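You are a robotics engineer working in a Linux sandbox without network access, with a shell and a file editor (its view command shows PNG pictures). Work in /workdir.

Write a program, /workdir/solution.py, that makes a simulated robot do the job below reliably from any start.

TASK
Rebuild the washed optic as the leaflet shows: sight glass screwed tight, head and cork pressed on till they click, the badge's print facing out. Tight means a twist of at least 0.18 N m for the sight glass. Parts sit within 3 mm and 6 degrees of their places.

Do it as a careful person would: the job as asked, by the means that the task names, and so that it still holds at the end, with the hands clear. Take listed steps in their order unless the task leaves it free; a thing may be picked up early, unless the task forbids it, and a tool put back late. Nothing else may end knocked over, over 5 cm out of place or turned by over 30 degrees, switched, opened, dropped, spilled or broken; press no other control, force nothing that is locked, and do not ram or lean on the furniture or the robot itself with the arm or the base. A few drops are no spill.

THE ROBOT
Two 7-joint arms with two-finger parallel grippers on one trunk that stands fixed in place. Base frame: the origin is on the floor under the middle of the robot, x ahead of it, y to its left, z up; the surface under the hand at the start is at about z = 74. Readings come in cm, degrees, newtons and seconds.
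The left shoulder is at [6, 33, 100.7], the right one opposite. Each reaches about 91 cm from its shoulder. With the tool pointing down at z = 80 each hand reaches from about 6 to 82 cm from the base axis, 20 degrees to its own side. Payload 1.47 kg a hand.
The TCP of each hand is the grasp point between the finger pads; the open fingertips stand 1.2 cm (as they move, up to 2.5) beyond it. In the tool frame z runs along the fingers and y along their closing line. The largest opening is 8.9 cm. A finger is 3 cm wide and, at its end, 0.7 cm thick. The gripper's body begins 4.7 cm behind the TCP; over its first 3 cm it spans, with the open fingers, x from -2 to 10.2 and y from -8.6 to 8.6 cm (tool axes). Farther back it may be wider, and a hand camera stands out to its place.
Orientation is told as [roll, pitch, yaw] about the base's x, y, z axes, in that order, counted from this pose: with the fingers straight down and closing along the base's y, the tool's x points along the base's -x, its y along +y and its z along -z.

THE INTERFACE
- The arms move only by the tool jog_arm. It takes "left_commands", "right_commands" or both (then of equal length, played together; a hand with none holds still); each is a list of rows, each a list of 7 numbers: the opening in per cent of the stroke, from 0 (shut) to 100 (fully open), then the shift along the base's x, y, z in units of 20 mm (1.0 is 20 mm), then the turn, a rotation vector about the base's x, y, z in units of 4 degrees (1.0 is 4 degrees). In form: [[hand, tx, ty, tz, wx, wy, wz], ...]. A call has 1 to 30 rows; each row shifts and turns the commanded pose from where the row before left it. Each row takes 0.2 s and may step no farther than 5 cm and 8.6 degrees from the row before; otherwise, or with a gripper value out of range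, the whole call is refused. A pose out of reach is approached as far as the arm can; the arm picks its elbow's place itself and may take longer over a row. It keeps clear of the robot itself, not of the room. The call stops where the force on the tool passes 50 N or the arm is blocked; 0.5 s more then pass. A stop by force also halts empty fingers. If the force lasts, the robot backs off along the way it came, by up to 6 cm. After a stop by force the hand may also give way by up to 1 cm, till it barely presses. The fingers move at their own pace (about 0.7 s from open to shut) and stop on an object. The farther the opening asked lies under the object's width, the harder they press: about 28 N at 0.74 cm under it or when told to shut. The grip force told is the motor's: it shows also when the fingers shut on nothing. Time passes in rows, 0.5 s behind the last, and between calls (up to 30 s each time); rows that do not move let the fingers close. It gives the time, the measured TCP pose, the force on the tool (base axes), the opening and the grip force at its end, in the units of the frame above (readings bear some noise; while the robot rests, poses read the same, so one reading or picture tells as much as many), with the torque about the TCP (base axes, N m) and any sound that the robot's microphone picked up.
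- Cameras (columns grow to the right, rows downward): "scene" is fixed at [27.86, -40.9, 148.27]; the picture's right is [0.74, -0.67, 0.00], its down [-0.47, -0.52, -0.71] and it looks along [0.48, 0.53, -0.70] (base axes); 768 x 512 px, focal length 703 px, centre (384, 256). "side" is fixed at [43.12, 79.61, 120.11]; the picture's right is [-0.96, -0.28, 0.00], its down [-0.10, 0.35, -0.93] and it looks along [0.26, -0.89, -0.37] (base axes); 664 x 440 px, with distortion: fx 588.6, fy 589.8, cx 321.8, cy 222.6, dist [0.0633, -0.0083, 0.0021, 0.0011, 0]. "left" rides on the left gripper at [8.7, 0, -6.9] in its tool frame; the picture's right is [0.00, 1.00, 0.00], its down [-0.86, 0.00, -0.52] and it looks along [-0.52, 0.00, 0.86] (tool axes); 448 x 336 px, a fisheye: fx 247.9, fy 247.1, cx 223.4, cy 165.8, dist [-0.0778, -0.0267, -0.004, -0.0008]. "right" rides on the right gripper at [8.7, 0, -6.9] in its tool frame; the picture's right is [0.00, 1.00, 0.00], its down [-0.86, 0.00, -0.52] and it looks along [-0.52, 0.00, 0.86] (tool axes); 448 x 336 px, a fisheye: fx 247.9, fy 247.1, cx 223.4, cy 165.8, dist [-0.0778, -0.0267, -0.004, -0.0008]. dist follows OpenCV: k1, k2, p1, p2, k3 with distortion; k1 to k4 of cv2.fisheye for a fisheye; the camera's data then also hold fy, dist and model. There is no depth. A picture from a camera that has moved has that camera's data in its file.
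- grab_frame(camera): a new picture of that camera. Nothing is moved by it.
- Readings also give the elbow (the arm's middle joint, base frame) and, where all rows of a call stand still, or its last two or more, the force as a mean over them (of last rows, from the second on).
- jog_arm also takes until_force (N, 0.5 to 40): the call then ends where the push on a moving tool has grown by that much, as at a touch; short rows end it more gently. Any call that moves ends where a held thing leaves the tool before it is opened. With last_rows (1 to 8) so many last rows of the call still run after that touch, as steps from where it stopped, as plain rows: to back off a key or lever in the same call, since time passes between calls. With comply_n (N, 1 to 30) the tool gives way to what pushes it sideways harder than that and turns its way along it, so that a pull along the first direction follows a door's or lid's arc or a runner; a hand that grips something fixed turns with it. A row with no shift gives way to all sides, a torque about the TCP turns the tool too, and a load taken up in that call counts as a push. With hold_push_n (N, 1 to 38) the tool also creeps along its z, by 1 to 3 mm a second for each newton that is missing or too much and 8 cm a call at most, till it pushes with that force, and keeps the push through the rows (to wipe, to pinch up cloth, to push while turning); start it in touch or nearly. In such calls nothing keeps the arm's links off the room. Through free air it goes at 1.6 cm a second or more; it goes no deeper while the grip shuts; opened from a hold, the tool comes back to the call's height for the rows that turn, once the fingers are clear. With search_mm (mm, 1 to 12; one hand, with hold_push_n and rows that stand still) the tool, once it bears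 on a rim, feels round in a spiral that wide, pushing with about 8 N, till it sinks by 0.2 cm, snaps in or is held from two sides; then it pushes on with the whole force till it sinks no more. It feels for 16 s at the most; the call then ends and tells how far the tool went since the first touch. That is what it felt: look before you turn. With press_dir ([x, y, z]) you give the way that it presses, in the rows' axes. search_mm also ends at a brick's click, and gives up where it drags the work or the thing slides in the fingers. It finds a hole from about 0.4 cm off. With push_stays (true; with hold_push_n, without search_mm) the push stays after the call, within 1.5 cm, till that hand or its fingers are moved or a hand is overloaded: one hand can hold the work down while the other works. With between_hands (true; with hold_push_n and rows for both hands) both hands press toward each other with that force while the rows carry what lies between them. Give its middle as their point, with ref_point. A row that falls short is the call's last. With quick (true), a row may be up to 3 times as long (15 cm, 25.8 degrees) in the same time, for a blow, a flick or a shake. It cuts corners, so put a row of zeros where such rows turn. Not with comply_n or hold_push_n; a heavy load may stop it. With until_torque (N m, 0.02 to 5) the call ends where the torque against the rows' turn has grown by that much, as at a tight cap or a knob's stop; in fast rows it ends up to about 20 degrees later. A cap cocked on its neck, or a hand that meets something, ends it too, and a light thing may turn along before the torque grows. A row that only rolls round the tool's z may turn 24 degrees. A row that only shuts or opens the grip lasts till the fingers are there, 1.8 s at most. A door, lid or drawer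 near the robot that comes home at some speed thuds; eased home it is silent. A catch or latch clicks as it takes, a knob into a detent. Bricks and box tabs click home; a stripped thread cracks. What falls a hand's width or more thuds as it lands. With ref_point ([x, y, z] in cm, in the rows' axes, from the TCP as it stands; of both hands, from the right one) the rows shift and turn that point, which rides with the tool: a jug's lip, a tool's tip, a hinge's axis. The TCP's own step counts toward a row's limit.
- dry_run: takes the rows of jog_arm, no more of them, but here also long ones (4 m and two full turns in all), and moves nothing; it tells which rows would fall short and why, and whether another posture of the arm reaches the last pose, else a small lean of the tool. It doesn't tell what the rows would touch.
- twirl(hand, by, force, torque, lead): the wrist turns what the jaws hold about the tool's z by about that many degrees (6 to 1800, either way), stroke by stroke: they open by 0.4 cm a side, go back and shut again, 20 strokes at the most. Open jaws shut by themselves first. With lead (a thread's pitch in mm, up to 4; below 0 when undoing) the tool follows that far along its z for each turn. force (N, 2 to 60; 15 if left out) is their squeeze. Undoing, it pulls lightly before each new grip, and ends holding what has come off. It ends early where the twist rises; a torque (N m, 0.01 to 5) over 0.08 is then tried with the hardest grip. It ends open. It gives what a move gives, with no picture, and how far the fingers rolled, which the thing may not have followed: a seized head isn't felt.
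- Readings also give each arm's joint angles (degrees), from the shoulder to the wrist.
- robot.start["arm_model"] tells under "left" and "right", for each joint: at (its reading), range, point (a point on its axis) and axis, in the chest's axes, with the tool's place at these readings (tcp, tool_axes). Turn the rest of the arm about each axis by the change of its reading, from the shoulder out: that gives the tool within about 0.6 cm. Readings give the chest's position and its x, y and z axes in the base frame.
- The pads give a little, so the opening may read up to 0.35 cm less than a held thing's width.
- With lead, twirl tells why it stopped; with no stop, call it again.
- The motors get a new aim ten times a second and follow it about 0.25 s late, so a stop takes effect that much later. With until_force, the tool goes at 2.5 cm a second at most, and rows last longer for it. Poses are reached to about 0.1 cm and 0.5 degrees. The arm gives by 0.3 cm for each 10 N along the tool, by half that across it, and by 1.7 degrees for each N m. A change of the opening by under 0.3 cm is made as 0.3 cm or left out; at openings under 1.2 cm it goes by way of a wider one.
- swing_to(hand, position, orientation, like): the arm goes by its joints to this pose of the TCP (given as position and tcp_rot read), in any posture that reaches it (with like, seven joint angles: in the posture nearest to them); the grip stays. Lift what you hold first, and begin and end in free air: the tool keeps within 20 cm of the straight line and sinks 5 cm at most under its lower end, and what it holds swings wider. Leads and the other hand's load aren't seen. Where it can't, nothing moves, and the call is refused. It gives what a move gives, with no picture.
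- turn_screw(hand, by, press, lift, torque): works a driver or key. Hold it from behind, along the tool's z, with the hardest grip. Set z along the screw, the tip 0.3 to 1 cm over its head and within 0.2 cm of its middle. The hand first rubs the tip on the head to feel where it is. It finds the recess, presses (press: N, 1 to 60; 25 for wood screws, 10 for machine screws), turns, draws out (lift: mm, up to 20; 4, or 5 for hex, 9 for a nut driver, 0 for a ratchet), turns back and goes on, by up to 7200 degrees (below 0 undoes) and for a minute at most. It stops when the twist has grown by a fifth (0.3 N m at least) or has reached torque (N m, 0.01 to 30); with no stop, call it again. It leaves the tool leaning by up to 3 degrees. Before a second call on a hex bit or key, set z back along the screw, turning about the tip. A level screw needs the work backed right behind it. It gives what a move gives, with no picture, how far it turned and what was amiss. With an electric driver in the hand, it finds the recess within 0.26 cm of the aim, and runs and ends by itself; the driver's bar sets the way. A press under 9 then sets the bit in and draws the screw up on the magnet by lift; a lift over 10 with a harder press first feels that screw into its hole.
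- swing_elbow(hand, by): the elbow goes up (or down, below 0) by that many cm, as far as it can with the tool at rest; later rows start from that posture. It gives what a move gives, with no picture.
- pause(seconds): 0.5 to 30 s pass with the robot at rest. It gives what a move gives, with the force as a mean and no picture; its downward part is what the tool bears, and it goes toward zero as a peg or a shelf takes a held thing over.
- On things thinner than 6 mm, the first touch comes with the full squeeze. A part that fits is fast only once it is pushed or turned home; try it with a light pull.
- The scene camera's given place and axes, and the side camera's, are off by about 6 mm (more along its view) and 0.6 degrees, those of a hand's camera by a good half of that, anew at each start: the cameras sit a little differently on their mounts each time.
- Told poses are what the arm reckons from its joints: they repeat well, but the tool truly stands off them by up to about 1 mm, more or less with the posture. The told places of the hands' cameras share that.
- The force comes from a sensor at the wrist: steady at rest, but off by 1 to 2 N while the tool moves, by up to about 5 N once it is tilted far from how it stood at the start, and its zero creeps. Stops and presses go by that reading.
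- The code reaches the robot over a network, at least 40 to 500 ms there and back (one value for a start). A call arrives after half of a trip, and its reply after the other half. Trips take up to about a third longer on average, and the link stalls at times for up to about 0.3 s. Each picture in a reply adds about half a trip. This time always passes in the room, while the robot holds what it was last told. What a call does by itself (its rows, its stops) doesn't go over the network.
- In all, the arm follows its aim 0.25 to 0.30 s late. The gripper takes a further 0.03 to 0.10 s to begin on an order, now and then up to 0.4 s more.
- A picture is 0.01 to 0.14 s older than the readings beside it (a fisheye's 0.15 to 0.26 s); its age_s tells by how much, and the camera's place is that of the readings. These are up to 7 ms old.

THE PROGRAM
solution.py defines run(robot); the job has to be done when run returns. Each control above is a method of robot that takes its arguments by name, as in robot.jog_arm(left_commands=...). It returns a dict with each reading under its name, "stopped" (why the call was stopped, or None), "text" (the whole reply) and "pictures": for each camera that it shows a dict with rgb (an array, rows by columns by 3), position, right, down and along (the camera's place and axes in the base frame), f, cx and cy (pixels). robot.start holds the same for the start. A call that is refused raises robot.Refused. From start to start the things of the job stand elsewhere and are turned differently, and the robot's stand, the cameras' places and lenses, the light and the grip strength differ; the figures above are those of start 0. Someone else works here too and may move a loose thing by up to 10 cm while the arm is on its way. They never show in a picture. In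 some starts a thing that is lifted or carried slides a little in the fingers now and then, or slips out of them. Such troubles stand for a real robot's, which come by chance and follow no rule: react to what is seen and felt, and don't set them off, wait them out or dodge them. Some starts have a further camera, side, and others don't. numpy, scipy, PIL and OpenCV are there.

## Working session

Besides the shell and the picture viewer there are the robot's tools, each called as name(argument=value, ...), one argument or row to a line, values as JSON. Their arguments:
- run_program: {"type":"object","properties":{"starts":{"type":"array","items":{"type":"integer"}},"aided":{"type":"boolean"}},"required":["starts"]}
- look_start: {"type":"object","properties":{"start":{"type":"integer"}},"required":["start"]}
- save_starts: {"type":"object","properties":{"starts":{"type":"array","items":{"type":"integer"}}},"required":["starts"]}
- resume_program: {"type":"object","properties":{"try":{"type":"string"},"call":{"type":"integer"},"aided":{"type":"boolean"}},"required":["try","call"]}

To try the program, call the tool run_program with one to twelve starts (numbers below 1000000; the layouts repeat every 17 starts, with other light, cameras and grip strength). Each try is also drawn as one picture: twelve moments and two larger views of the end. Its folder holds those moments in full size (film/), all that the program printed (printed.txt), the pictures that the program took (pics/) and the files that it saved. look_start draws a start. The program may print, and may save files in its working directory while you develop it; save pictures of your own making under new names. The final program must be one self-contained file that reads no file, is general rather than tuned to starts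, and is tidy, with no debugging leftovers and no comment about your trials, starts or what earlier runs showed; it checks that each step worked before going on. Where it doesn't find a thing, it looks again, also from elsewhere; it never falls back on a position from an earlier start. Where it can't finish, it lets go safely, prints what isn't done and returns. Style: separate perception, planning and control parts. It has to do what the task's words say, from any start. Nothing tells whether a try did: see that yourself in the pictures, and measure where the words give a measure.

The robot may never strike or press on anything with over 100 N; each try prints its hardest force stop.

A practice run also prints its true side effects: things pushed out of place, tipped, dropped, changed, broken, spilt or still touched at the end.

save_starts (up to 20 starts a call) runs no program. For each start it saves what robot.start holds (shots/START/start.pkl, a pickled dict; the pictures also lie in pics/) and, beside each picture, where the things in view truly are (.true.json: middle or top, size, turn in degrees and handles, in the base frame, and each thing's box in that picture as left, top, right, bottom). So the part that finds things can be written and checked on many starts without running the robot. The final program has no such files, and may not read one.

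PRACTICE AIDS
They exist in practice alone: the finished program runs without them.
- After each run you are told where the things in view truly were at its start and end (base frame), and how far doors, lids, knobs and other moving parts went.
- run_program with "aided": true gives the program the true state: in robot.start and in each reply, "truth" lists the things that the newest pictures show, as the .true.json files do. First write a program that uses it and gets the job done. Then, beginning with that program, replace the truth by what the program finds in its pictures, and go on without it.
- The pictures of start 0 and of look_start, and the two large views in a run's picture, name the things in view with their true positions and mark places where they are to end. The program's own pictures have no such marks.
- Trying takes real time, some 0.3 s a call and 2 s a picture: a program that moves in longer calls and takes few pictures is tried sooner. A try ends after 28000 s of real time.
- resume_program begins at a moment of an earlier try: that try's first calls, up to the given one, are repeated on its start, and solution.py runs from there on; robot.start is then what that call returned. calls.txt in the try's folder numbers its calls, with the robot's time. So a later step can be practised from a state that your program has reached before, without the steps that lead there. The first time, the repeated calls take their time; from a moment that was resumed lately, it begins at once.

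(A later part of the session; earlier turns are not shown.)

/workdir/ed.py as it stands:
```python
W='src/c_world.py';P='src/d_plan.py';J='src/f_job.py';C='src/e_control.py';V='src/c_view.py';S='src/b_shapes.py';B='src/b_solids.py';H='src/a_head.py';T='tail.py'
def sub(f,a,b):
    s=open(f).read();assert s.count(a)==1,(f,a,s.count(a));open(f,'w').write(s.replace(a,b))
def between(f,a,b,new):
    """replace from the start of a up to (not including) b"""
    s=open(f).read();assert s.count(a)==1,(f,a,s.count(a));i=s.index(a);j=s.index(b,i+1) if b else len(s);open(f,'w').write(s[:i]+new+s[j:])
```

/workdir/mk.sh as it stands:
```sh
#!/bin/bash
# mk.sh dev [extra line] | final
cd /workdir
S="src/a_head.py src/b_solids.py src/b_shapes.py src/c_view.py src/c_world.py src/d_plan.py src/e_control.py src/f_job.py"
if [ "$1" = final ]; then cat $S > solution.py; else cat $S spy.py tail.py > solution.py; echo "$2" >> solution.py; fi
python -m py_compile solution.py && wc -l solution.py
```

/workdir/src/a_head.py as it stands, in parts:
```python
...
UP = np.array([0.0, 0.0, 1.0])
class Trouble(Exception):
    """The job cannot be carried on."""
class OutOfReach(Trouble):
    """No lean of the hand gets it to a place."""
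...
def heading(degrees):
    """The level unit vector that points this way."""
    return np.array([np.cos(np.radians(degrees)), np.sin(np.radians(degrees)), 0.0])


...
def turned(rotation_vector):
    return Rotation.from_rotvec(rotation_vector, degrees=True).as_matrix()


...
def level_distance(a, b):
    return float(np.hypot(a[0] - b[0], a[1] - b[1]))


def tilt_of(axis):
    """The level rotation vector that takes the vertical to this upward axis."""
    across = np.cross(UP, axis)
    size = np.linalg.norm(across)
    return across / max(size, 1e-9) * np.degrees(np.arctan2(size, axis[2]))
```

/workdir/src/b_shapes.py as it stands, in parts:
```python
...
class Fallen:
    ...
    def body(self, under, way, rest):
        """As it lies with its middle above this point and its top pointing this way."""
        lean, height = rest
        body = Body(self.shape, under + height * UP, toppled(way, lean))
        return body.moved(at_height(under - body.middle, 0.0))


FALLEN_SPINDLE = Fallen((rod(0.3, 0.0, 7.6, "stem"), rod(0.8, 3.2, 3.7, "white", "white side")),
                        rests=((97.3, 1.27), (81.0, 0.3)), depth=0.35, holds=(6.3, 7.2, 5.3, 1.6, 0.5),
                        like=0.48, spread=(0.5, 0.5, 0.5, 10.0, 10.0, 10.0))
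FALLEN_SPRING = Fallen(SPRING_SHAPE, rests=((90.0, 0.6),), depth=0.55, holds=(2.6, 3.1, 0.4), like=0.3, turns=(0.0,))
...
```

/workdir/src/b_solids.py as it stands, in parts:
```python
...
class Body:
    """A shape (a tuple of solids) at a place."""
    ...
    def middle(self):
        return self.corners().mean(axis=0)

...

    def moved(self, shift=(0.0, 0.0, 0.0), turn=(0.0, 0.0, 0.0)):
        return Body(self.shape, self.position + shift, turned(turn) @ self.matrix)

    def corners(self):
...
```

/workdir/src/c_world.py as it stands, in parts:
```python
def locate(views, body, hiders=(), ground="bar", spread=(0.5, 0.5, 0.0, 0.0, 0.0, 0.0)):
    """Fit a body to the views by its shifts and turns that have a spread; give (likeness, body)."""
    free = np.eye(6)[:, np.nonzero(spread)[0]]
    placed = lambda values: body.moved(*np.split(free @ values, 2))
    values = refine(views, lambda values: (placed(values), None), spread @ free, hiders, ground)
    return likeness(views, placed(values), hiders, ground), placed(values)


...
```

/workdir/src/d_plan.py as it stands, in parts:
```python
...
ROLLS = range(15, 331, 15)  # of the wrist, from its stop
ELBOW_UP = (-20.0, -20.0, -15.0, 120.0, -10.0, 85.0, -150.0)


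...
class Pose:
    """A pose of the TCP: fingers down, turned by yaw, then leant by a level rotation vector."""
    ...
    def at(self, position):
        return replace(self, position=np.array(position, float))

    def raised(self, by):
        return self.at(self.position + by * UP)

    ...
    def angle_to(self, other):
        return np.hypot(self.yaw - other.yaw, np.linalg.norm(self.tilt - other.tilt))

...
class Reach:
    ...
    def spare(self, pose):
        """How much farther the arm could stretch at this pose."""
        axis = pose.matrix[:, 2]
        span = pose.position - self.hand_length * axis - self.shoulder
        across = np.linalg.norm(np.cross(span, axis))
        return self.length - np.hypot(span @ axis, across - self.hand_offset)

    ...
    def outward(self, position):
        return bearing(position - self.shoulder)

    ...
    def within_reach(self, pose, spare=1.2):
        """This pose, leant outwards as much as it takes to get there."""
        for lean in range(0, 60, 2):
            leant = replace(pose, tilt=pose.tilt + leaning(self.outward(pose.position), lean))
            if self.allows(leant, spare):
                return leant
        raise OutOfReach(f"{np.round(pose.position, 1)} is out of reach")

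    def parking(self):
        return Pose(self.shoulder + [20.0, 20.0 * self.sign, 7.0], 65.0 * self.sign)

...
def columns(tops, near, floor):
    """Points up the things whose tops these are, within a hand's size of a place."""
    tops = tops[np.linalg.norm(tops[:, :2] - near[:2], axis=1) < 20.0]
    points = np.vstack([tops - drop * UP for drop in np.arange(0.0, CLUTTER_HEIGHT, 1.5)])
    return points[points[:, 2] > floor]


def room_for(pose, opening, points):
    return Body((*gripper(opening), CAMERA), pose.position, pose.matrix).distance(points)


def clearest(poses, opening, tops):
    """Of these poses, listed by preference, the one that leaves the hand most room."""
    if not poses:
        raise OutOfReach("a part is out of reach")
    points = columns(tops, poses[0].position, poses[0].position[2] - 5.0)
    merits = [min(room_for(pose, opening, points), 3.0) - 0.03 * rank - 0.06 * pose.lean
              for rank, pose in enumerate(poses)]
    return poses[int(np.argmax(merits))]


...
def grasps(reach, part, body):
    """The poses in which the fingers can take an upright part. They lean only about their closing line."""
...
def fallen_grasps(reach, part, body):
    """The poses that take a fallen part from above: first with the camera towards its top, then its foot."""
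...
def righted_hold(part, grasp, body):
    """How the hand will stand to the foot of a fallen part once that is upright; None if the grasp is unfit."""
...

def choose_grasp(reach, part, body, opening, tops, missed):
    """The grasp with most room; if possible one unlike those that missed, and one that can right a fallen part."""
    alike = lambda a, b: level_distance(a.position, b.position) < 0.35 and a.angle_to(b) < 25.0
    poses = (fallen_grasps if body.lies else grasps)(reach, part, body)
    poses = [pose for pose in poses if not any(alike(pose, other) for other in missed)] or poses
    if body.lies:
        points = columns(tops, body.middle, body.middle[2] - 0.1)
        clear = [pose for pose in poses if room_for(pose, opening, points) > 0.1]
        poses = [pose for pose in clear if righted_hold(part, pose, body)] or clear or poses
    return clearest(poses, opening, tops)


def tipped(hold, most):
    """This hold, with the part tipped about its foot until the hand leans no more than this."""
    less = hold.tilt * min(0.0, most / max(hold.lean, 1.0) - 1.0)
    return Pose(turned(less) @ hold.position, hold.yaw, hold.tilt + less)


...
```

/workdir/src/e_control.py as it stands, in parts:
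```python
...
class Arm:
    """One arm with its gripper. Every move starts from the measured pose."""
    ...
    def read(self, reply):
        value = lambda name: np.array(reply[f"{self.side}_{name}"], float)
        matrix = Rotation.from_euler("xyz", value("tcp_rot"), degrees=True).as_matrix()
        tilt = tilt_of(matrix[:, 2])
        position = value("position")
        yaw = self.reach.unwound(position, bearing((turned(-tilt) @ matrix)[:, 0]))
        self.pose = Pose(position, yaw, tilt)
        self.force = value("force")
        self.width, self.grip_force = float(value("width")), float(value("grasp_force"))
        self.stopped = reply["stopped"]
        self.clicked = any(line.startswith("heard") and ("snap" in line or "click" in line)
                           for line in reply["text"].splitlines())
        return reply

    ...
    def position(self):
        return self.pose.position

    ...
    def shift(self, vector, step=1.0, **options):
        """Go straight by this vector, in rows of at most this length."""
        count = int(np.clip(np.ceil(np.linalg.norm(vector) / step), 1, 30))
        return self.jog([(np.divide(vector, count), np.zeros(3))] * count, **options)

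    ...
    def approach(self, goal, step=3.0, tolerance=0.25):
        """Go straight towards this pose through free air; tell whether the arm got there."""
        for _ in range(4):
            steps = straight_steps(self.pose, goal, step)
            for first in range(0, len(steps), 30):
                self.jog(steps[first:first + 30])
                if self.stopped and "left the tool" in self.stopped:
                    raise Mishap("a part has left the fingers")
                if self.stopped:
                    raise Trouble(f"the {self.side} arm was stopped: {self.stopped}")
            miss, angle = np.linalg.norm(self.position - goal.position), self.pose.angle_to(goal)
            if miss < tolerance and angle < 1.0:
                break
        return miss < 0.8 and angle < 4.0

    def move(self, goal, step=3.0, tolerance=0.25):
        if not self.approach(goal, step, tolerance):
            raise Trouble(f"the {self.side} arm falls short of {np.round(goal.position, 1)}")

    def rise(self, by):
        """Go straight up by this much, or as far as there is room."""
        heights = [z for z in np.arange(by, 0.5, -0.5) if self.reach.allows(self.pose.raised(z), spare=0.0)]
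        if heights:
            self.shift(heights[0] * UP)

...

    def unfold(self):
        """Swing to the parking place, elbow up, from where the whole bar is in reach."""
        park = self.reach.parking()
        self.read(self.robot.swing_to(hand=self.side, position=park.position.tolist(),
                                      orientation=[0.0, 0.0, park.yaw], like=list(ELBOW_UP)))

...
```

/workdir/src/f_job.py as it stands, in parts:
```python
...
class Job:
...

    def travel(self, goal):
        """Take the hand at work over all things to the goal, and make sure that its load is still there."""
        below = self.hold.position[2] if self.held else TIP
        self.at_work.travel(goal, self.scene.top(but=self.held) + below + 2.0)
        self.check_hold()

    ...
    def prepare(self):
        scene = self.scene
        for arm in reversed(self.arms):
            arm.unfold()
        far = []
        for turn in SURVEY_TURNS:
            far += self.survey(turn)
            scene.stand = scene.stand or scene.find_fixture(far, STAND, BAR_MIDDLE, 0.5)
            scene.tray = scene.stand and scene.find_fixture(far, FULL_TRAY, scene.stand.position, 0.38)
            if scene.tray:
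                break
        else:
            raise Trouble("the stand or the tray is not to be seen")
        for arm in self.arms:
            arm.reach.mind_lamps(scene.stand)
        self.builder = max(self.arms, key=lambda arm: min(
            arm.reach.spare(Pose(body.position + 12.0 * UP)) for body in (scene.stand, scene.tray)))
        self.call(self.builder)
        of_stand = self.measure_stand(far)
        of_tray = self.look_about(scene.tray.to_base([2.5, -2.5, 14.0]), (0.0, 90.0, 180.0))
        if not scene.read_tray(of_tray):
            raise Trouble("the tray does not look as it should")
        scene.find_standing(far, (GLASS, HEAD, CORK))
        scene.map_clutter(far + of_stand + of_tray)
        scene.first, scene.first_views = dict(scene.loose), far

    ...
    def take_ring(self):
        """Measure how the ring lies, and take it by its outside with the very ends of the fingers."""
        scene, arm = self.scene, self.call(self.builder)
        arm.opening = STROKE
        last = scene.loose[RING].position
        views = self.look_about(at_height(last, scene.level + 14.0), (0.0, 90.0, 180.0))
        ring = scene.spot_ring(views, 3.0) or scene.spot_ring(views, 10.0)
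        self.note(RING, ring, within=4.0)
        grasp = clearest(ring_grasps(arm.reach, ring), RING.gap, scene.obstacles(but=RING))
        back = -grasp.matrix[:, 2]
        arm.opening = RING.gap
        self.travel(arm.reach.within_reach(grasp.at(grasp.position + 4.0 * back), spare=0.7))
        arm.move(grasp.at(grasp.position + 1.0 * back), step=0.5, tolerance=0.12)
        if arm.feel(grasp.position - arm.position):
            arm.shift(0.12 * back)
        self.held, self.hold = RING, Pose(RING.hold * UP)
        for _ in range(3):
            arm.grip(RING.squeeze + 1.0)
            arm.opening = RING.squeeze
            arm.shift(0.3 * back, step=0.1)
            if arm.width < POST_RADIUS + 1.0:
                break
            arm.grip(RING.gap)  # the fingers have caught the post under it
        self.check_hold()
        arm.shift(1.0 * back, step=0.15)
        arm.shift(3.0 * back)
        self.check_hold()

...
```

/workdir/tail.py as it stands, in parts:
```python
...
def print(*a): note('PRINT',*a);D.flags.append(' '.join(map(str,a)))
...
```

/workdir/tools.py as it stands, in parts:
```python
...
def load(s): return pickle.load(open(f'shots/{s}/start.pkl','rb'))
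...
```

```bash
cd /workdir && tail -32 runs/057_start8/calls.log | cut -c1-200; grep -B5 "Stopped" runs/057_start0/calls.log | cut -c1-200; sed -n '/STEP seal/,/STEP valve/p' runs/053_start25/calls.log | sed -n '12,26p' | cut -c1-140
```

```text
61 116s l grab {'camera': 'right'} ->  
62 117s r jog_ 1r g8.90 d[0.0,0.0,0.41] t[0.0,0.0,0.0]  -> [58.72,5.76,88.37] [0.1,-0.1,-0.1] F[-0.4,0.0,-0.3] w8.83 g0.1 
63 120s r jog_ 13r g8.90 d[-0.03,0.06,0.09] t[-0.0,0.2,-89.9]  -> [58.79,5.71,88.52] [0.1,0.1,-90.3] F[-0.1,-0.1,-0.1] w8.83 g0.1 
64 121s r jog_ 1r g8.90 d[-0.1,0.11,-0.5] t[0.0,0.0,0.0]  -> [58.61,5.9,88.07] [0.1,0.2,-90.0] F[-0.2,0.0,0.3] w8.83 g0.1 
65 121s l grab {'camera': 'right'} ->  
66 122s r jog_ 1r g8.90 d[0.0,0.0,0.39] t[0.0,0.0,0.0]  -> [58.61,5.86,88.46] [0.1,0.1,-90.1] F[-0.2,-0.1,-0.1] w8.83 g0.0 
67 125s r jog_ 13r g8.90 d[0.08,-0.04,0.0] t[-0.0,0.2,-89.9]  -> [58.72,5.81,88.37] [-0.2,0.0,179.9] F[-0.4,-0.3,-0.1] w8.83 g0.0 
68 126s r jog_ 1r g8.90 d[-0.03,0.01,-0.35] t[0.0,0.0,0.0]  -> [58.66,5.87,88.09] [-0.3,0.0,-180.0] F[-0.1,0.0,0.1] w8.83 g0.0 
69 126s l grab {'camera': 'right'} ->  
#   ring 3.0 [-0.01  0.01 -0.04] tilt 23 23.6 0.87
70 129s r jog_ 1r g4.60 d[0.0,0.0,0.37] t[0.0,0.0,0.0]  -> [58.7,5.89,88.49] [-0.2,0.0,-180.0] F[-0.2,-0.2,0.1] w4.6 g0.0 
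71 132s r jog_ 14r g4.60 d[-0.32,3.18,-0.03] t[-23.5,5.7,87.7]  -> [58.43,9.1,88.45] [8.1,-17.3,-92.0] F[-0.1,-0.6,0.3] w4.6 g0.1 
72 134s r jog_ 2r g4.60 d[-0.05,-0.03,-5.58] t[-1.2,1.6,-0.2]  -> [58.42,9.03,82.87] [6.5,-18.5,-91.6] F[-0.1,-0.4,0.2] w4.55 g0.1 
73 135s r jog_ 6r g4.60 d[0.11,-1.05,-2.79] t[-2.6,3.1,-0.8]  -> [58.48,8.03,80.05] [3.2,-21.2,-91.2] F[0.0,-0.5,0.2] w4.55 g0.0 
74 137s r jog_ 7r g4.60 d[0.1,-0.41,-0.9] t[0.0,0.0,0.0] {'until_force': 2.5} -> [58.64,7.59,79.2] [3.2,-21.2,-91.2] F[-0.3,-0.3,0.3] w4.55 g0.1 
75 138s r jog_ 1r g2.60 d[0.0,0.0,0.0] t[0.0,0.0,0.0]  -> [58.65,7.6,79.23] [3.3,-21.2,-91.2] F[-0.1,-0.5,0.8] w3.56 g24.1 
76 140s r jog_ 3r g1.60 d[-0.01,0.11,0.28] t[0.0,0.0,0.0]  -> [58.61,7.74,79.53] [3.3,-21.2,-91.2] F[-0.2,-0.3,0.1] w1.89 g7.3 
77 142s r jog_ 7r g1.60 d[-0.05,0.36,0.93] t[0.0,0.0,0.0]  -> [58.52,8.08,80.34] [3.3,-21.2,-91.2] F[-0.1,-0.7,0.2] w1.89 g6.8 
78 144s r jog_ 3r g1.60 d[-0.15,1.08,2.79] t[0.0,0.0,0.0]  -> [58.14,9.06,83.15] [3.7,-20.9,-91.3] F[-0.1,-0.5,0.4] w1.89 g7.2 
79 145s r jog_ 2r g1.60 d[0.0,0.0,5.37] t[3.7,-4.6,1.0]  -> [58.27,9.18,88.48] [7.8,-17.2,-91.7] F[-0.3,-0.3,-0.3] w1.89 g7.3 
80 146s r jog_ 14r g1.60 d[-1.84,-21.21,0.04] t[11.5,21.0,88.9]  -> [58.37,8.79,88.6] [7.1,-17.4,-89.9] F[-0.1,-0.4,0.1] w1.89 g7.5 
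81 147s r jog_ 13r g1.60 d[-1.94,-20.82,-0.08] t[11.7,20.5,87.2]  -> [58.4,8.68,88.56] [6.5,-17.5,-88.7] F[-0.3,-0.3,0.1] w1.89 g7.9 
82 148s r jog_ 13r g1.60 d[-1.97,-20.71,-0.04] t[11.9,20.1,86.2]  -> [58.44,8.54,88.65] [6.5,-17.5,-88.2] F[-0.3,-0.5,0.0] w1.89 g7.4 
83 148s r jog_ 13r g1.60 d[-2.01,-20.57,-0.13] t[11.8,20.1,85.7]  -> [58.53,8.45,88.68] [5.6,-17.2,-87.1] F[-0.3,-0.6,0.1] w1.89 g7.3 
# PRINT Stopped: the right arm falls short of [ 56.4 -12.   88.5]. Not fitted: sealing ring, valve spindle, spring, sight glass, head, cork, badge.
84 150s r jog_ 4r g1.60 d[0.0,0.0,4.0] t[0.0,0.0,0.0]  -> [58.51,8.34,92.64] [5.6,-17.3,-87.2] F[-0.2,-0.4,-0.2] w1.89 g7.5 
85 151s r jog_ 2r g1.60 d[0.0,0.0,-4.12] t[0.0,0.0,0.0]  -> [58.54,8.42,88.55] [5.6,-17.3,-87.1] F[-0.3,-0.5,0.1] w1.89 g7.3 
86 152s r jog_ 13r g1.60 d[-13.54,7.58,-0.03] t[12.0,19.2,84.8]  -> [58.14,8.81,88.53] [4.6,-17.4,-83.9] F[-0.1,-0.5,0.2] w1.89 g7.5 
87 152s r jog_ 13r g1.60 d[-13.14,7.19,-0.01] t[12.1,18.6,81.8]  -> [57.72,9.26,88.6] [2.9,-17.1,-80.3] F[-0.2,-0.5,-0.2] w1.89 g7.6 
88 153s r jog_ 12r g1.60 d[-12.72,6.74,-0.08] t[12.3,17.1,78.7]  -> [57.39,9.64,88.66] [1.6,-16.3,-76.9] F[-0.3,-0.7,-0.2] w1.89 g7.7 
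89 154s r jog_ 12r g1.60 d[-12.39,6.36,-0.14] t[12.0,15.6,75.6]  -> [56.89,10.04,88.63] [0.6,-15.8,-73.5] F[-0.1,-0.2,0.1] w1.89 g7.7 
# PRINT The hand is not clear: the right arm falls short of [45.  16.  88.5].
599 991s l jog_ 1r g2.20 d[-0.32,0.0,-0.31] t[0.0,0.0,0.0]  -> [58.43,12.42,81.87] [0.2,0.6,180.0] F[16.4,-2.8,10.6] w2.23 g1.3 
600 993s l jog_ 6r g2.20 d[-0.31,-0.02,-1.31] t[0.2,0.6,-0.7]  -> [58.59,12.43,81.35] [0.7,0.6,179.7] F[19.0,-0.7,20.5] w2.2 g0.6 
601 994s l jog_ 4r g2.20 d[-0.47,-0.03,-0.79] t[0.7,0.6,-0.4]  -> [57.29,13.0,79.48] [-0.6,-1.2,179.0] F[5.7,7.8,14.4] w2.05 g0.0 
602 996s l jog_ 6r g2.20 d[0.83,-0.6,1.08] t[-0.6,-1.2,0.3]  -> [57.27,12.92,79.49] [-0.9,-0.9,179.1] F[-6.0,15.3,5.6] w1.87 g0.0 
603 998s l jog_ 6r g2.20 d[0.85,-0.52,1.07] t[-0.9,-0.9,0.2]  -> [57.66,12.63,79.78] [-0.4,-0.7,178.8] F[-10.0,17.0,-3.3] w1.87 g0.0 
# PRINT Stopped: the left arm falls short of [58.1 12.4 80.6]. Not fitted: spring, sight glass, head, cork, badge.
68 136s r jog_ 1r g8.90 d[0.01,-0.13,-0.4] t[0.0,0.0,0.0]  -> [58.85,5.67,88.15] [-0.1,0.1,-179.8] F[-0.1,0.1,-0.1] w8.84 g0.0 
69 136s l grab {'camera': 'right'} ->  
#   ring 3.0 [0.15 0.03 0.05] tilt 23 24.0 0.89
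70 139s r jog_ 1r g4.60 d[0.0,0.0,0.38] t[0.0,0.0,0.0]  -> [58.82,5.67,88.5] [-0.1,0.0,-179.8] F[0.0,0.0,-0.3] w4.64 g0.0 
71 142s r jog_ 13r g4.60 d[-0.2,3.46,0.03] t[-23.0,4.1,85.8]  -> [58.59,9.16,88.51] [9.4,-16.2,-93.8] F[0.1,0.0,0.1] w4.64 g0.0 
72 144s r jog_ 2r g4.60 d[0.03,-0.03,-5.55] t[-2.4,3.1,-0.6]  -> [58.55,9.14,82.95] [6.4,-18.7,-93.7] F[0.2,0.2,-0.2] w4.64 g0.0 
73 146s r jog_ 7r g4.60 d[0.18,-1.12,-2.78] t[-2.6,3.1,-0.5]  -> [58.79,8.04,80.13] [3.4,-21.7,-93.1] F[0.1,0.4,-0.3] w4.64 g0.0 
74 148s r jog_ 7r g4.60 d[-0.03,-0.39,-0.89] t[0.0,0.0,0.0] {'until_force': 2.5} -> [58.79,7.64,79.26] [3.4,-21.6,-93.1] F[0.1,0.1,-0.2] w4.
75 150s r jog_ 1r g2.60 d[0.0,0.0,0.0] t[0.0,0.0,0.0]  -> [58.69,7.69,79.29] [3.3,-21.5,-93.1] F[-1.9,1.9,0.7] w2.56 g2.0 
76 151s r jog_ 3r g1.60 d[-0.01,0.11,0.28] t[0.0,0.0,0.0]  -> [58.61,7.76,79.44] [2.9,-21.6,-93.0] F[-3.8,0.5,0.0] w1.84 g7.8 
77 153s r jog_ 7r g1.60 d[-0.04,0.37,0.93] t[0.0,0.0,0.0]  -> [58.73,8.04,80.38] [3.2,-21.5,-93.1] F[0.0,0.1,-0.5] w1.8 g7.1 
78 154s r jog_ 3r g1.60 d[-0.11,1.1,2.79] t[0.0,0.0,0.0]  -> [58.63,8.08,80.64] [3.2,-21.5,-93.1] F[0.0,0.1,-0.2] w1.8 g7.2 
# BIAS [-0.37 -0.04  2.5 ]
79 156s r jog_ 3r g1.60 d[0.0,0.0,7.95] t[3.7,-4.6,1.0]  -> [58.61,8.13,88.65] [7.8,-17.6,-93.6] F[0.1,0.0,-0.2] w1.8 g6.9 
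80 160s r jog_ 14r g1.60 d[-2.4,-20.15,-0.06] t[12.5,21.1,90.7]  -> [56.18,-12.08,88.63] [0.2,0.0,0.1] F[-0.5,-0.2,-0.4] w1.8 g6.8 
```

```bash
cd /workdir && sed -n '79,82p' runs/057_start8/calls.txt | cut -c1-300; cat > solution.py <<'E'
import numpy as np
def run(robot):
    s=robot.start;print(s['right_position'],s['right_joint angles'],s['right_elbow'],s['left_position'],s['left_elbow'])
    rows=[[18,-1.84/28,-21.21/28,0,11.5/56,21/56,88.9/56]]*14
    print(robot.dry_run(right_commands=rows)['text'][:900])
    d=robot.jog_arm(right_commands=rows);print([l for l in d['text'].split('\n') if not l.startswith(('left_','chest'))],d['stopped'])
E
python - <<'E'
import pickle
s=pickle.load(open('/workdir/shots/0/start.pkl','rb'));print(s['arm_model']['right']['range'])
E
```

```text
79 145.1 s jog_arm
80 145.9 s jog_arm
81 146.7 s jog_arm
82 147.5 s jog_arm
[[-175.0, 175.0], [-116.0, 118.0], [-175.0, 175.0], [-3.0, 181.0], [-175.0, 175.0], [-95.0, 178.0], [-175.0, 175.0]]
```

resume_program(
  try="057_start8",
  call=79,
)

```text
start 8: the program ran to its end; ended at 146 s after 2 calls; force stops 0; side effects: measure seal is still touched; picture: runs/058_start8/film.png
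truly, at the start (base frame, cm): sealing ring middle [58.7, 6.8, 77.1], turned 79.0 degrees; valve spindle middle [64.5, 0.0, 78.3], turned 90.0 degrees; coil spring middle [58.7, 0.0, 77.7], turned 90.0 degrees; measure badge middle [64.5, 5.6, 76.2], turned -90.0 degrees; sight glass middle [67.8, -5.4, 76.1], turned 64.0 degrees; optic head middle [68.1, -15.6, 76.2], turned 18.0 degrees; cork sleeve middle [51.0, -3.4, 75.2], turned 94.0 degrees; thumb nut middle [57.0, 35.0, 91.2], turned -90.0 degrees; top cover middle [57.0, 40.0, 90.5], turned -90.0 degrees; tasting glass middle [53.0, -40.5, 77.5], turned 90.0 degrees; thumb nut middle [57.0, 45.0, 91.2], turned -90.0 degrees; steel barrel middle [57.0, 40.0, 83.7], turned -90.0 degrees; tasting glass middle [61.8, -40.5, 77.5], turned 90.0 degrees; piston middle [57.0, 40.0, 87.6], turned -90.0 degrees; valve cage middle [57.0, 40.0, 78.7], turned -90.0 degrees
truly, at the end (base frame, cm): sealing ring middle [58.7, 8.6, 86.3], turned 77.0 degrees; valve spindle middle [64.5, 0.0, 78.3], turned 90.0 degrees; coil spring middle [58.7, 0.0, 77.7], turned 90.0 degrees; measure badge middle [64.5, 5.6, 76.2], turned -90.0 degrees; sight glass middle [67.8, -5.4, 76.1], turned 64.0 degrees; optic head middle [68.1, -15.6, 76.2], turned 18.0 degrees; cork sleeve middle [51.0, -3.4, 75.2], turned 94.0 degrees; scrap tray middle [71.5, 21.0, 75.3], turned -90.0 degrees; thumb nut middle [57.0, 35.0, 91.2], turned -90.0 degrees; leaflet middle [84.4, -7.4, 87.3], turned -90.0 degrees; top cover middle [57.0, 40.0, 90.5], turned -90.0 degrees; steel barrel middle [57.0, 40.0, 83.7], turned -90.0 degrees; piston middle [57.0, 40.0, 87.6], turned -90.0 degrees; valve cage middle [57.0, 40.0, 78.7], turned -90.0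 degrees; thumb nut middle [57.0, 45.0, 91.2], turned -90.0 degrees; leaflet middle [88.9, 40.0, 87.3], turned -90.0 degrees
[58.26, 9.19, 88.49] [46.3, 82.5, 9.3, -2.2, -27.4, 106.3, -47.6] [25.9, -10.91, 99.39] [26.01, 53.06, 107.67] [-9.5, 30.41, 125.99]
right hand would fall short: row 1, 2, 3, 4, 5, 6, 7, 8, 9, 10, 11, 12, 13, 14 (row 1: joint 4 at its end (1 is at the shoulder); short by 1.2 cm and 5.0 degrees; another posture of the arm reaches the last pose)
['time_s: 146.0', 'right_position: [58.42, 8.94, 88.56]', 'right_tcp_rot: [7.5, -17.3, -90.3]', 'right_force: [-0.2, -0.1, -0.1]', 'right_wrist_torque: [0.01, -0.04, 0.01]', 'right_width: 1.89', 'right_grasp_force: 7.4', 'right_joint angles: [46.2, 82.9, 9.3, -3.0, -27.5, 106.6, -49.4]', 'right_elbow: [26.0, -11.01, 99.18]', 'right hand out of reach, approached as far as the arm can: row 1 (row 1: joint 4 at its end (1 is at the shoulder); short by 1.2 cm and 5.0 degrees)', "right joints allow a turn about the tool's z of: [220.0, -120.0]"] None
```

```bash
cd /workdir && ./mk.sh final >/dev/null && cat >> solution.py <<'E'
def run(robot):
    a=Arm(robot,'right');a.opening=1.6;print('spare',a.reach.spare(a.pose));s=robot.start
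    for p,r in (([58.14,9.06,83.15],[3.7,-20.9,-91.3]),([58.52,8.08,80.34],[3.3,-21.2,-91.2]),([58.64,7.59,79.2],[3.2,-21.2,-91.2])):
        M=Rotation.from_euler('xyz',r,degrees=True).as_matrix();print(a.reach.spare(Pose(np.array(p),0,tilt_of(M[:,2]))))
    j=list(s['right_joint angles']);j[3]=30.
    d=robot.swing_to(hand='right',position=(a.position-1.0*heading(a.reach.outward(a.position))).tolist(),orientation=s['right_tcp_rot'],like=j);a.read(d)
    print([l for l in d['text'].split('\n') if not l.startswith(('left_','chest'))],a.reach.spare(a.pose))
    print(a.approach(Pose(np.array([56.4,-12,88.5]))))
E
```

```text
(no output)
```

resume_program(
  try="057_start8",
  call=79,
)

```text
start 8: the program ran to its end; ended at 151 s after 2 calls; force stops 0; side effects: measure seal is still touched; picture: runs/059_start8/film.png
truly, at the start (base frame, cm): sealing ring middle [58.7, 6.8, 77.1], turned 79.0 degrees; valve spindle middle [64.5, 0.0, 78.3], turned 90.0 degrees; coil spring middle [58.7, 0.0, 77.7], turned 90.0 degrees; measure badge middle [64.5, 5.6, 76.2], turned -90.0 degrees; sight glass middle [67.8, -5.4, 76.1], turned 64.0 degrees; optic head middle [68.1, -15.6, 76.2], turned 18.0 degrees; cork sleeve middle [51.0, -3.4, 75.2], turned 94.0 degrees; thumb nut middle [57.0, 35.0, 91.2], turned -90.0 degrees; top cover middle [57.0, 40.0, 90.5], turned -90.0 degrees; tasting glass middle [53.0, -40.5, 77.5], turned 90.0 degrees; thumb nut middle [57.0, 45.0, 91.2], turned -90.0 degrees; steel barrel middle [57.0, 40.0, 83.7], turned -90.0 degrees; tasting glass middle [61.8, -40.5, 77.5], turned 90.0 degrees; piston middle [57.0, 40.0, 87.6], turned -90.0 degrees; valve cage middle [57.0, 40.0, 78.7], turned -90.0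 degrees
truly, at the end (base frame, cm): sealing ring middle [56.1, -12.1, 86.2], turned 168.0 degrees; valve spindle middle [64.5, 0.0, 78.3], turned 90.0 degrees; coil spring middle [58.7, 0.0, 77.7], turned 90.0 degrees; measure badge middle [64.5, 5.6, 76.2], turned -90.0 degrees; sight glass middle [67.8, -5.4, 76.1], turned 64.0 degrees; optic head middle [68.1, -15.6, 76.2], turned 18.0 degrees; cork sleeve middle [51.0, -3.4, 75.2], turned 94.0 degrees; leaflet middle [84.4, -7.4, 87.3], turned -90.0 degrees; tasting glass middle [53.0, -40.5, 77.5], turned 90.0 degrees; tasting glass middle [61.8, -40.5, 77.5], turned 90.0 degrees; tasting glass middle [70.6, -40.5, 77.5], turned 90.0 degrees; thumb nut middle [57.0, 45.0, 91.2], turned -90.0 degrees; top cover middle [57.0, 40.0, 90.5], turned -90.0 degrees; scrap tray middle [71.5, 21.0, 75.3], turned -90.0 degrees; thumb nut middle [57.0, 35.0, 91.2], turned -90.0 degrees; red miniature middle [70.5, -49.0, 79.3], turned -90.0 degrees
spare 1.5611201015151863
0.09645855824247462
0.5534513180121792
0.8417512264496168
['time_s: 147.0', 'right_position: [57.52, 8.59, 88.54]', 'right_tcp_rot: [8.0, -17.3, -91.5]', 'right_force: [-0.1, -0.4, 0.1]', 'right_wrist_torque: [0.04, -0.02, 0.01]', 'right_width: 1.89', 'right_grasp_force: 7.4', 'right_joint angles: [30.6, 55.0, 30.8, 53.0, -41.6, 87.8, -32.2]', 'right_elbow: [27.5, -17.11, 113.78]'] 2.5456909695072483
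True
```

```bash
cd /workdir && python - <<'E'
from ed import *
between(P,"def choose_grasp","def tipped(",'''def choose_grasp(reach, part, body, opening, tops, missed):
    """The grasp with most room; if possible one unlike those that missed, and one that can right a fallen part."""
    if body.lies:
        points = columns(tops, body.middle, body.middle[2] - 0.1)
        poses = [pose for pose in fallen_grasps(reach, part, body) if room_for(pose, opening, points) > 0.0]
    else:
        poses = grasps(reach, part, body)
    if not poses:
        raise Trouble(f"the hand cannot get at the {part.name}")
    alike = lambda a, b: level_distance(a.position, b.position) < 0.35 and a.angle_to(b) < 25.0
    poses = [pose for pose in poses if not any(alike(pose, other) for other in missed)] or poses
    poses = [pose for pose in poses if body.lies and righted_hold(part, pose, body)] or poses
    return clearest(poses, opening, tops)


''')
sub(P,'''    if not poses:
        raise OutOfReach("a part is out of reach")
''','')
sub(J,'''        self.travel(arm.reach.within_reach(grasp.at(grasp.position + 4.0 * back), spare=0.7))
''','''        above = arm.reach.within_reach(grasp.at(grasp.position + 4.0 * back), spare=0.7)
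        self.travel(above)
''')
sub(J,"        arm.shift(3.0 * back)\n","        arm.move(above, step=1.0)\n")
sub(C,"self.pose.raised(z), spare=0.0)","self.pose.raised(z), spare=0.4)")
sub(C,'''        self.force = value("force")
''','''        self.force, self.joints = value("force"), value("joint angles")
''')
sub(C,'''            if miss < tolerance and angle < 1.0:
                break
''','''            if miss < tolerance and angle < 1.0:
                break
            if miss > 1.0 and self.joints[3] < STRAIGHT_ELBOW:
                self.swing(self.pose, like=[*self.joints[:3], STRAIGHT_ELBOW + 30.0, *self.joints[4:]])
''')
between(C,"    def unfold(self):","    def travel(",'''    def swing(self, goal, like):
        """Go to this pose by the joints, in the posture nearest to these angles."""
        angles = Rotation.from_matrix(goal.matrix @ Pose(UP).matrix).as_euler("xyz", degrees=True)
        self.read(self.robot.swing_to(hand=self.side, position=goal.position.tolist(),
                                      orientation=angles.tolist(), like=list(map(float, like))))

''')
sub(J,"            arm.unfold()\n","            arm.swing(arm.reach.parking(), like=ELBOW_UP)\n")
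sub(P,"ELBOW_UP = (-20.0, -20.0, -15.0, 120.0, -10.0, 85.0, -150.0)\n","ELBOW_UP = (-20.0, -20.0, -15.0, 120.0, -10.0, 85.0, -150.0)  # from this posture the whole bar is in reach\nSTRAIGHT_ELBOW = 18.0  # bent back past this angle, the elbow locks\n")
E
python - <<'E'
import pickle,numpy as np
from scipy.spatial.transform import Rotation as R
s=pickle.load(open('/workdir/shots/0/start.pkl','rb'))
for side in('left','right'):
    m=s['arm_model'][side];P=np.array(m['point']);A=np.array(m['axis'])
    js=np.arange(-3,60);d=[np.linalg.norm(P[3]+R.from_rotvec(A[3]*(j-m['at'][3]),degrees=True).apply(P[5]-P[3])-P[1]) for j in js];print(js[np.argmax(d)],max(d)-d[0])
E
sed -n '/DROP/,$p' runs/057_start0/log.txt | grep "took\|fallen.*(\|PRINT" | cut -c1-60,95-140 | sed -n '2,24p'; grep -B3 "missed the valve" runs/057_start0/calls.log | grep -v "^#\|^--" | cut -c1-4,14-190 | head -12
```

```text
23 1.6404593722219332
23 1.6383827166619582
225   fallen [70.4 20. ] [(0.67, 89, 101), (0.66, 89, 100), [ 0.08 -0.04  0.04] tilt 97 100.8
264   fallen [71.58 23.18] [(0.68, 91, 97), (0.68, 91, 97), [ 0.03 -0.04  0.21] tilt 97 96.9
289   took left yaw 271 lean 7 [-0.01  0.75  2.01]
320   fallen [ 48.  -11.6] [(0.62, -91, 96), (0.62, -91, 96)[-0.08 -0.02  0.2 ] tilt 97 96.0
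338 PRINT Once more: the fingers have missed the valve spind
356   fallen [ 48.02 -11.65] [(0.63, -87, 96), (0.64, -87, 9] [-0.09 -0.02  0.25] tilt 97 95.5
374 PRINT Once more: the fingers have missed the valve spind
391   fallen [ 47.6  -11.64] [(0.67, -77, 96), (0.67, -77, 94)] [-0.03  0.01  0.19] tilt 97 95.8
409 PRINT Once more: the fingers have missed the valve spind
426   fallen [ 46.73 -11.72] [(0.61, -78, 96), (0.61, -78, 94)] [-0.04 -0.06  0.21] tilt 97 96.3
445   took left yaw 102 lean 6 [ 1.17 -5.45  1.44]
470   fallen [ 48.  -11.6] [(0.57, 91, 84), (0.57, 90, 83), 0.08 -0.04  0.25] tilt 97 96.4
486 PRINT Once more: the fingers have missed the valve spind
503   fallen [ 47.82 -11.57] [(0.6, -93, 96), (0.6, -93, 96)[-0.11  0.01  0.2 ] tilt 97 96.3
522   took left yaw 87 lean 6 [-0.08 -1.83  1.89]
545   fallen [ 48.  -11.6] [(0.62, -88, 97), (0.62, -88, 97)[-0.09 -0.06  0.25] tilt 97 96.8
563 PRINT Once more: the fingers have missed the valve spind
580   fallen [ 47.7  -11.58] [(0.62, 93, 85), (0.62, 93, 84)] [-0.07 -0.07  0.29] tilt 97 95.2
598 PRINT Once more: the fingers have missed the valve spind
615   fallen [ 47.12 -11.7 ] [(0.65, -78, 96), (0.65, -78, 94)] [-0.04 -0.04  0.18] tilt 97 95.5
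634   took left yaw 180 lean 90 [-2.09  0.    6.34]
687   took left yaw 2 lean 0 [-0.01 -0.    4.03]
694 PRINT Once more: the spring is not in the fingers.
194 g_ 6r g1.60 d[0.04,-0.04,-0.58] t[0.0,0.0,0.0] {'until_force': 2.5} -> [48.06,-14.58,76.85] [-0.1,-5.9,89.7] F[0.3,0.1,0.6] w1.58 g0.1 
195 g_ 1r g0.00 d[0.0,0.0,0.0] t[0.0,0.0,0.0]  -> [48.08,-14.68,77.14] [-0.2,-5.8,89.7] F[0.3,-0.8,4.3] w0.0 g22.5 
196 g_ 1r g1.60 d[0.0,0.0,0.0] t[0.0,0.0,0.0]  -> [48.06,-14.69,77.16] [0.0,-6.0,89.7] F[-0.8,0.0,2.3] w1.58 g0.3 
216 g_ 6r g1.60 d[-0.02,0.01,-0.57] t[0.0,0.0,0.0] {'until_force': 2.5} -> [47.79,-15.4,76.82] [0.1,-6.0,92.5] F[-0.1,0.1,-0.1] w1.58 g0.2 
217 g_ 1r g0.00 d[0.0,0.0,0.0] t[0.0,0.0,0.0]  -> [47.84,-15.53,77.02] [0.0,-5.9,92.5] F[0.1,-0.4,3.7] w0.0 g22.0 
218 g_ 1r g1.60 d[0.0,0.0,0.0] t[0.0,0.0,0.0]  -> [47.84,-15.44,76.84] [0.0,-5.9,92.5] F[-0.2,0.1,0.2] w1.58 g0.1 
237 g_ 7r g1.60 d[-0.01,-0.04,-0.62] t[0.0,0.0,0.0] {'until_force': 2.5} -> [47.4,-14.51,76.84] [0.1,-5.7,102.9] F[0.2,-0.2,0.3] w1.58 g0.1 
238 g_ 1r g0.00 d[0.0,0.0,0.0] t[0.0,0.0,0.0]  -> [47.47,-14.62,77.14] [0.0,-5.6,103.0] F[0.1,0.2,5.1] w0.0 g21.5 
239 g_ 1r g1.60 d[0.0,0.0,0.0] t[0.0,0.0,0.0]  -> [47.45,-14.6,77.13] [0.1,-5.8,102.9] F[0.3,0.1,0.2] w1.58 g0.0 
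286 g_ 6r g1.60 d[0.04,-0.02,-0.57] t[0.0,0.0,0.0] {'until_force': 2.5} -> [47.91,-13.46,76.98] [0.1,-6.4,90.3] F[-0.7,0.0,0.1] w1.58 g0.0 
287 g_ 1r g0.00 d[0.0,0.0,0.0] t[0.0,0.0,0.0]  -> [47.98,-13.57,77.25] [0.0,-6.3,90.3] F[0.0,-0.7,3.8] w0.0 g21.9 
288 g_ 1r g1.60 d[0.0,0.0,0.0] t[0.0,0.0,0.0]  -> [47.88,-13.46,76.98] [0.0,-6.4,90.3] F[-0.1,0.1,0.3] w1.58 g0.1 
```

```bash
cd /workdir && python - <<'E'
from ed import *
sub(P,"STRAIGHT_ELBOW = 18.0","STRAIGHT_ELBOW = 23.0")
sub(B,'''    def moved(self, shift=(0.0, 0.0, 0.0), turn=(0.0, 0.0, 0.0)):
        return Body(self.shape, self.position + shift, turned(turn) @ self.matrix)
''','''    def moved(self, shift=(0.0, 0.0, 0.0), turn=(0.0, 0.0, 0.0), pivot=None):
        pivot, turn = self.position if pivot is None else pivot, turned(turn)
        return Body(self.shape, pivot + turn @ (self.position - pivot) + shift, turn @ self.matrix)
''')
sub(W,'''    free = np.eye(6)[:, np.nonzero(spread)[0]]
    placed = lambda values: body.moved(*np.split(free @ values, 2))
''','''    free, middle = np.eye(6)[:, np.nonzero(spread)[0]], body.middle
    placed = lambda values: body.moved(*np.split(free @ values, 2), pivot=middle)
''')
sub(S,"spread=(0.5, 0.5, 0.5, 10.0, 10.0, 10.0)","spread=(0.5, 0.5, 0.0, 10.0, 10.0, 10.0)")
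sub(S,"depth=0.35","depth=0.45")
E
cp -r src src_bak6; ./mk.sh dev
```

```text
1916 solution.py
```

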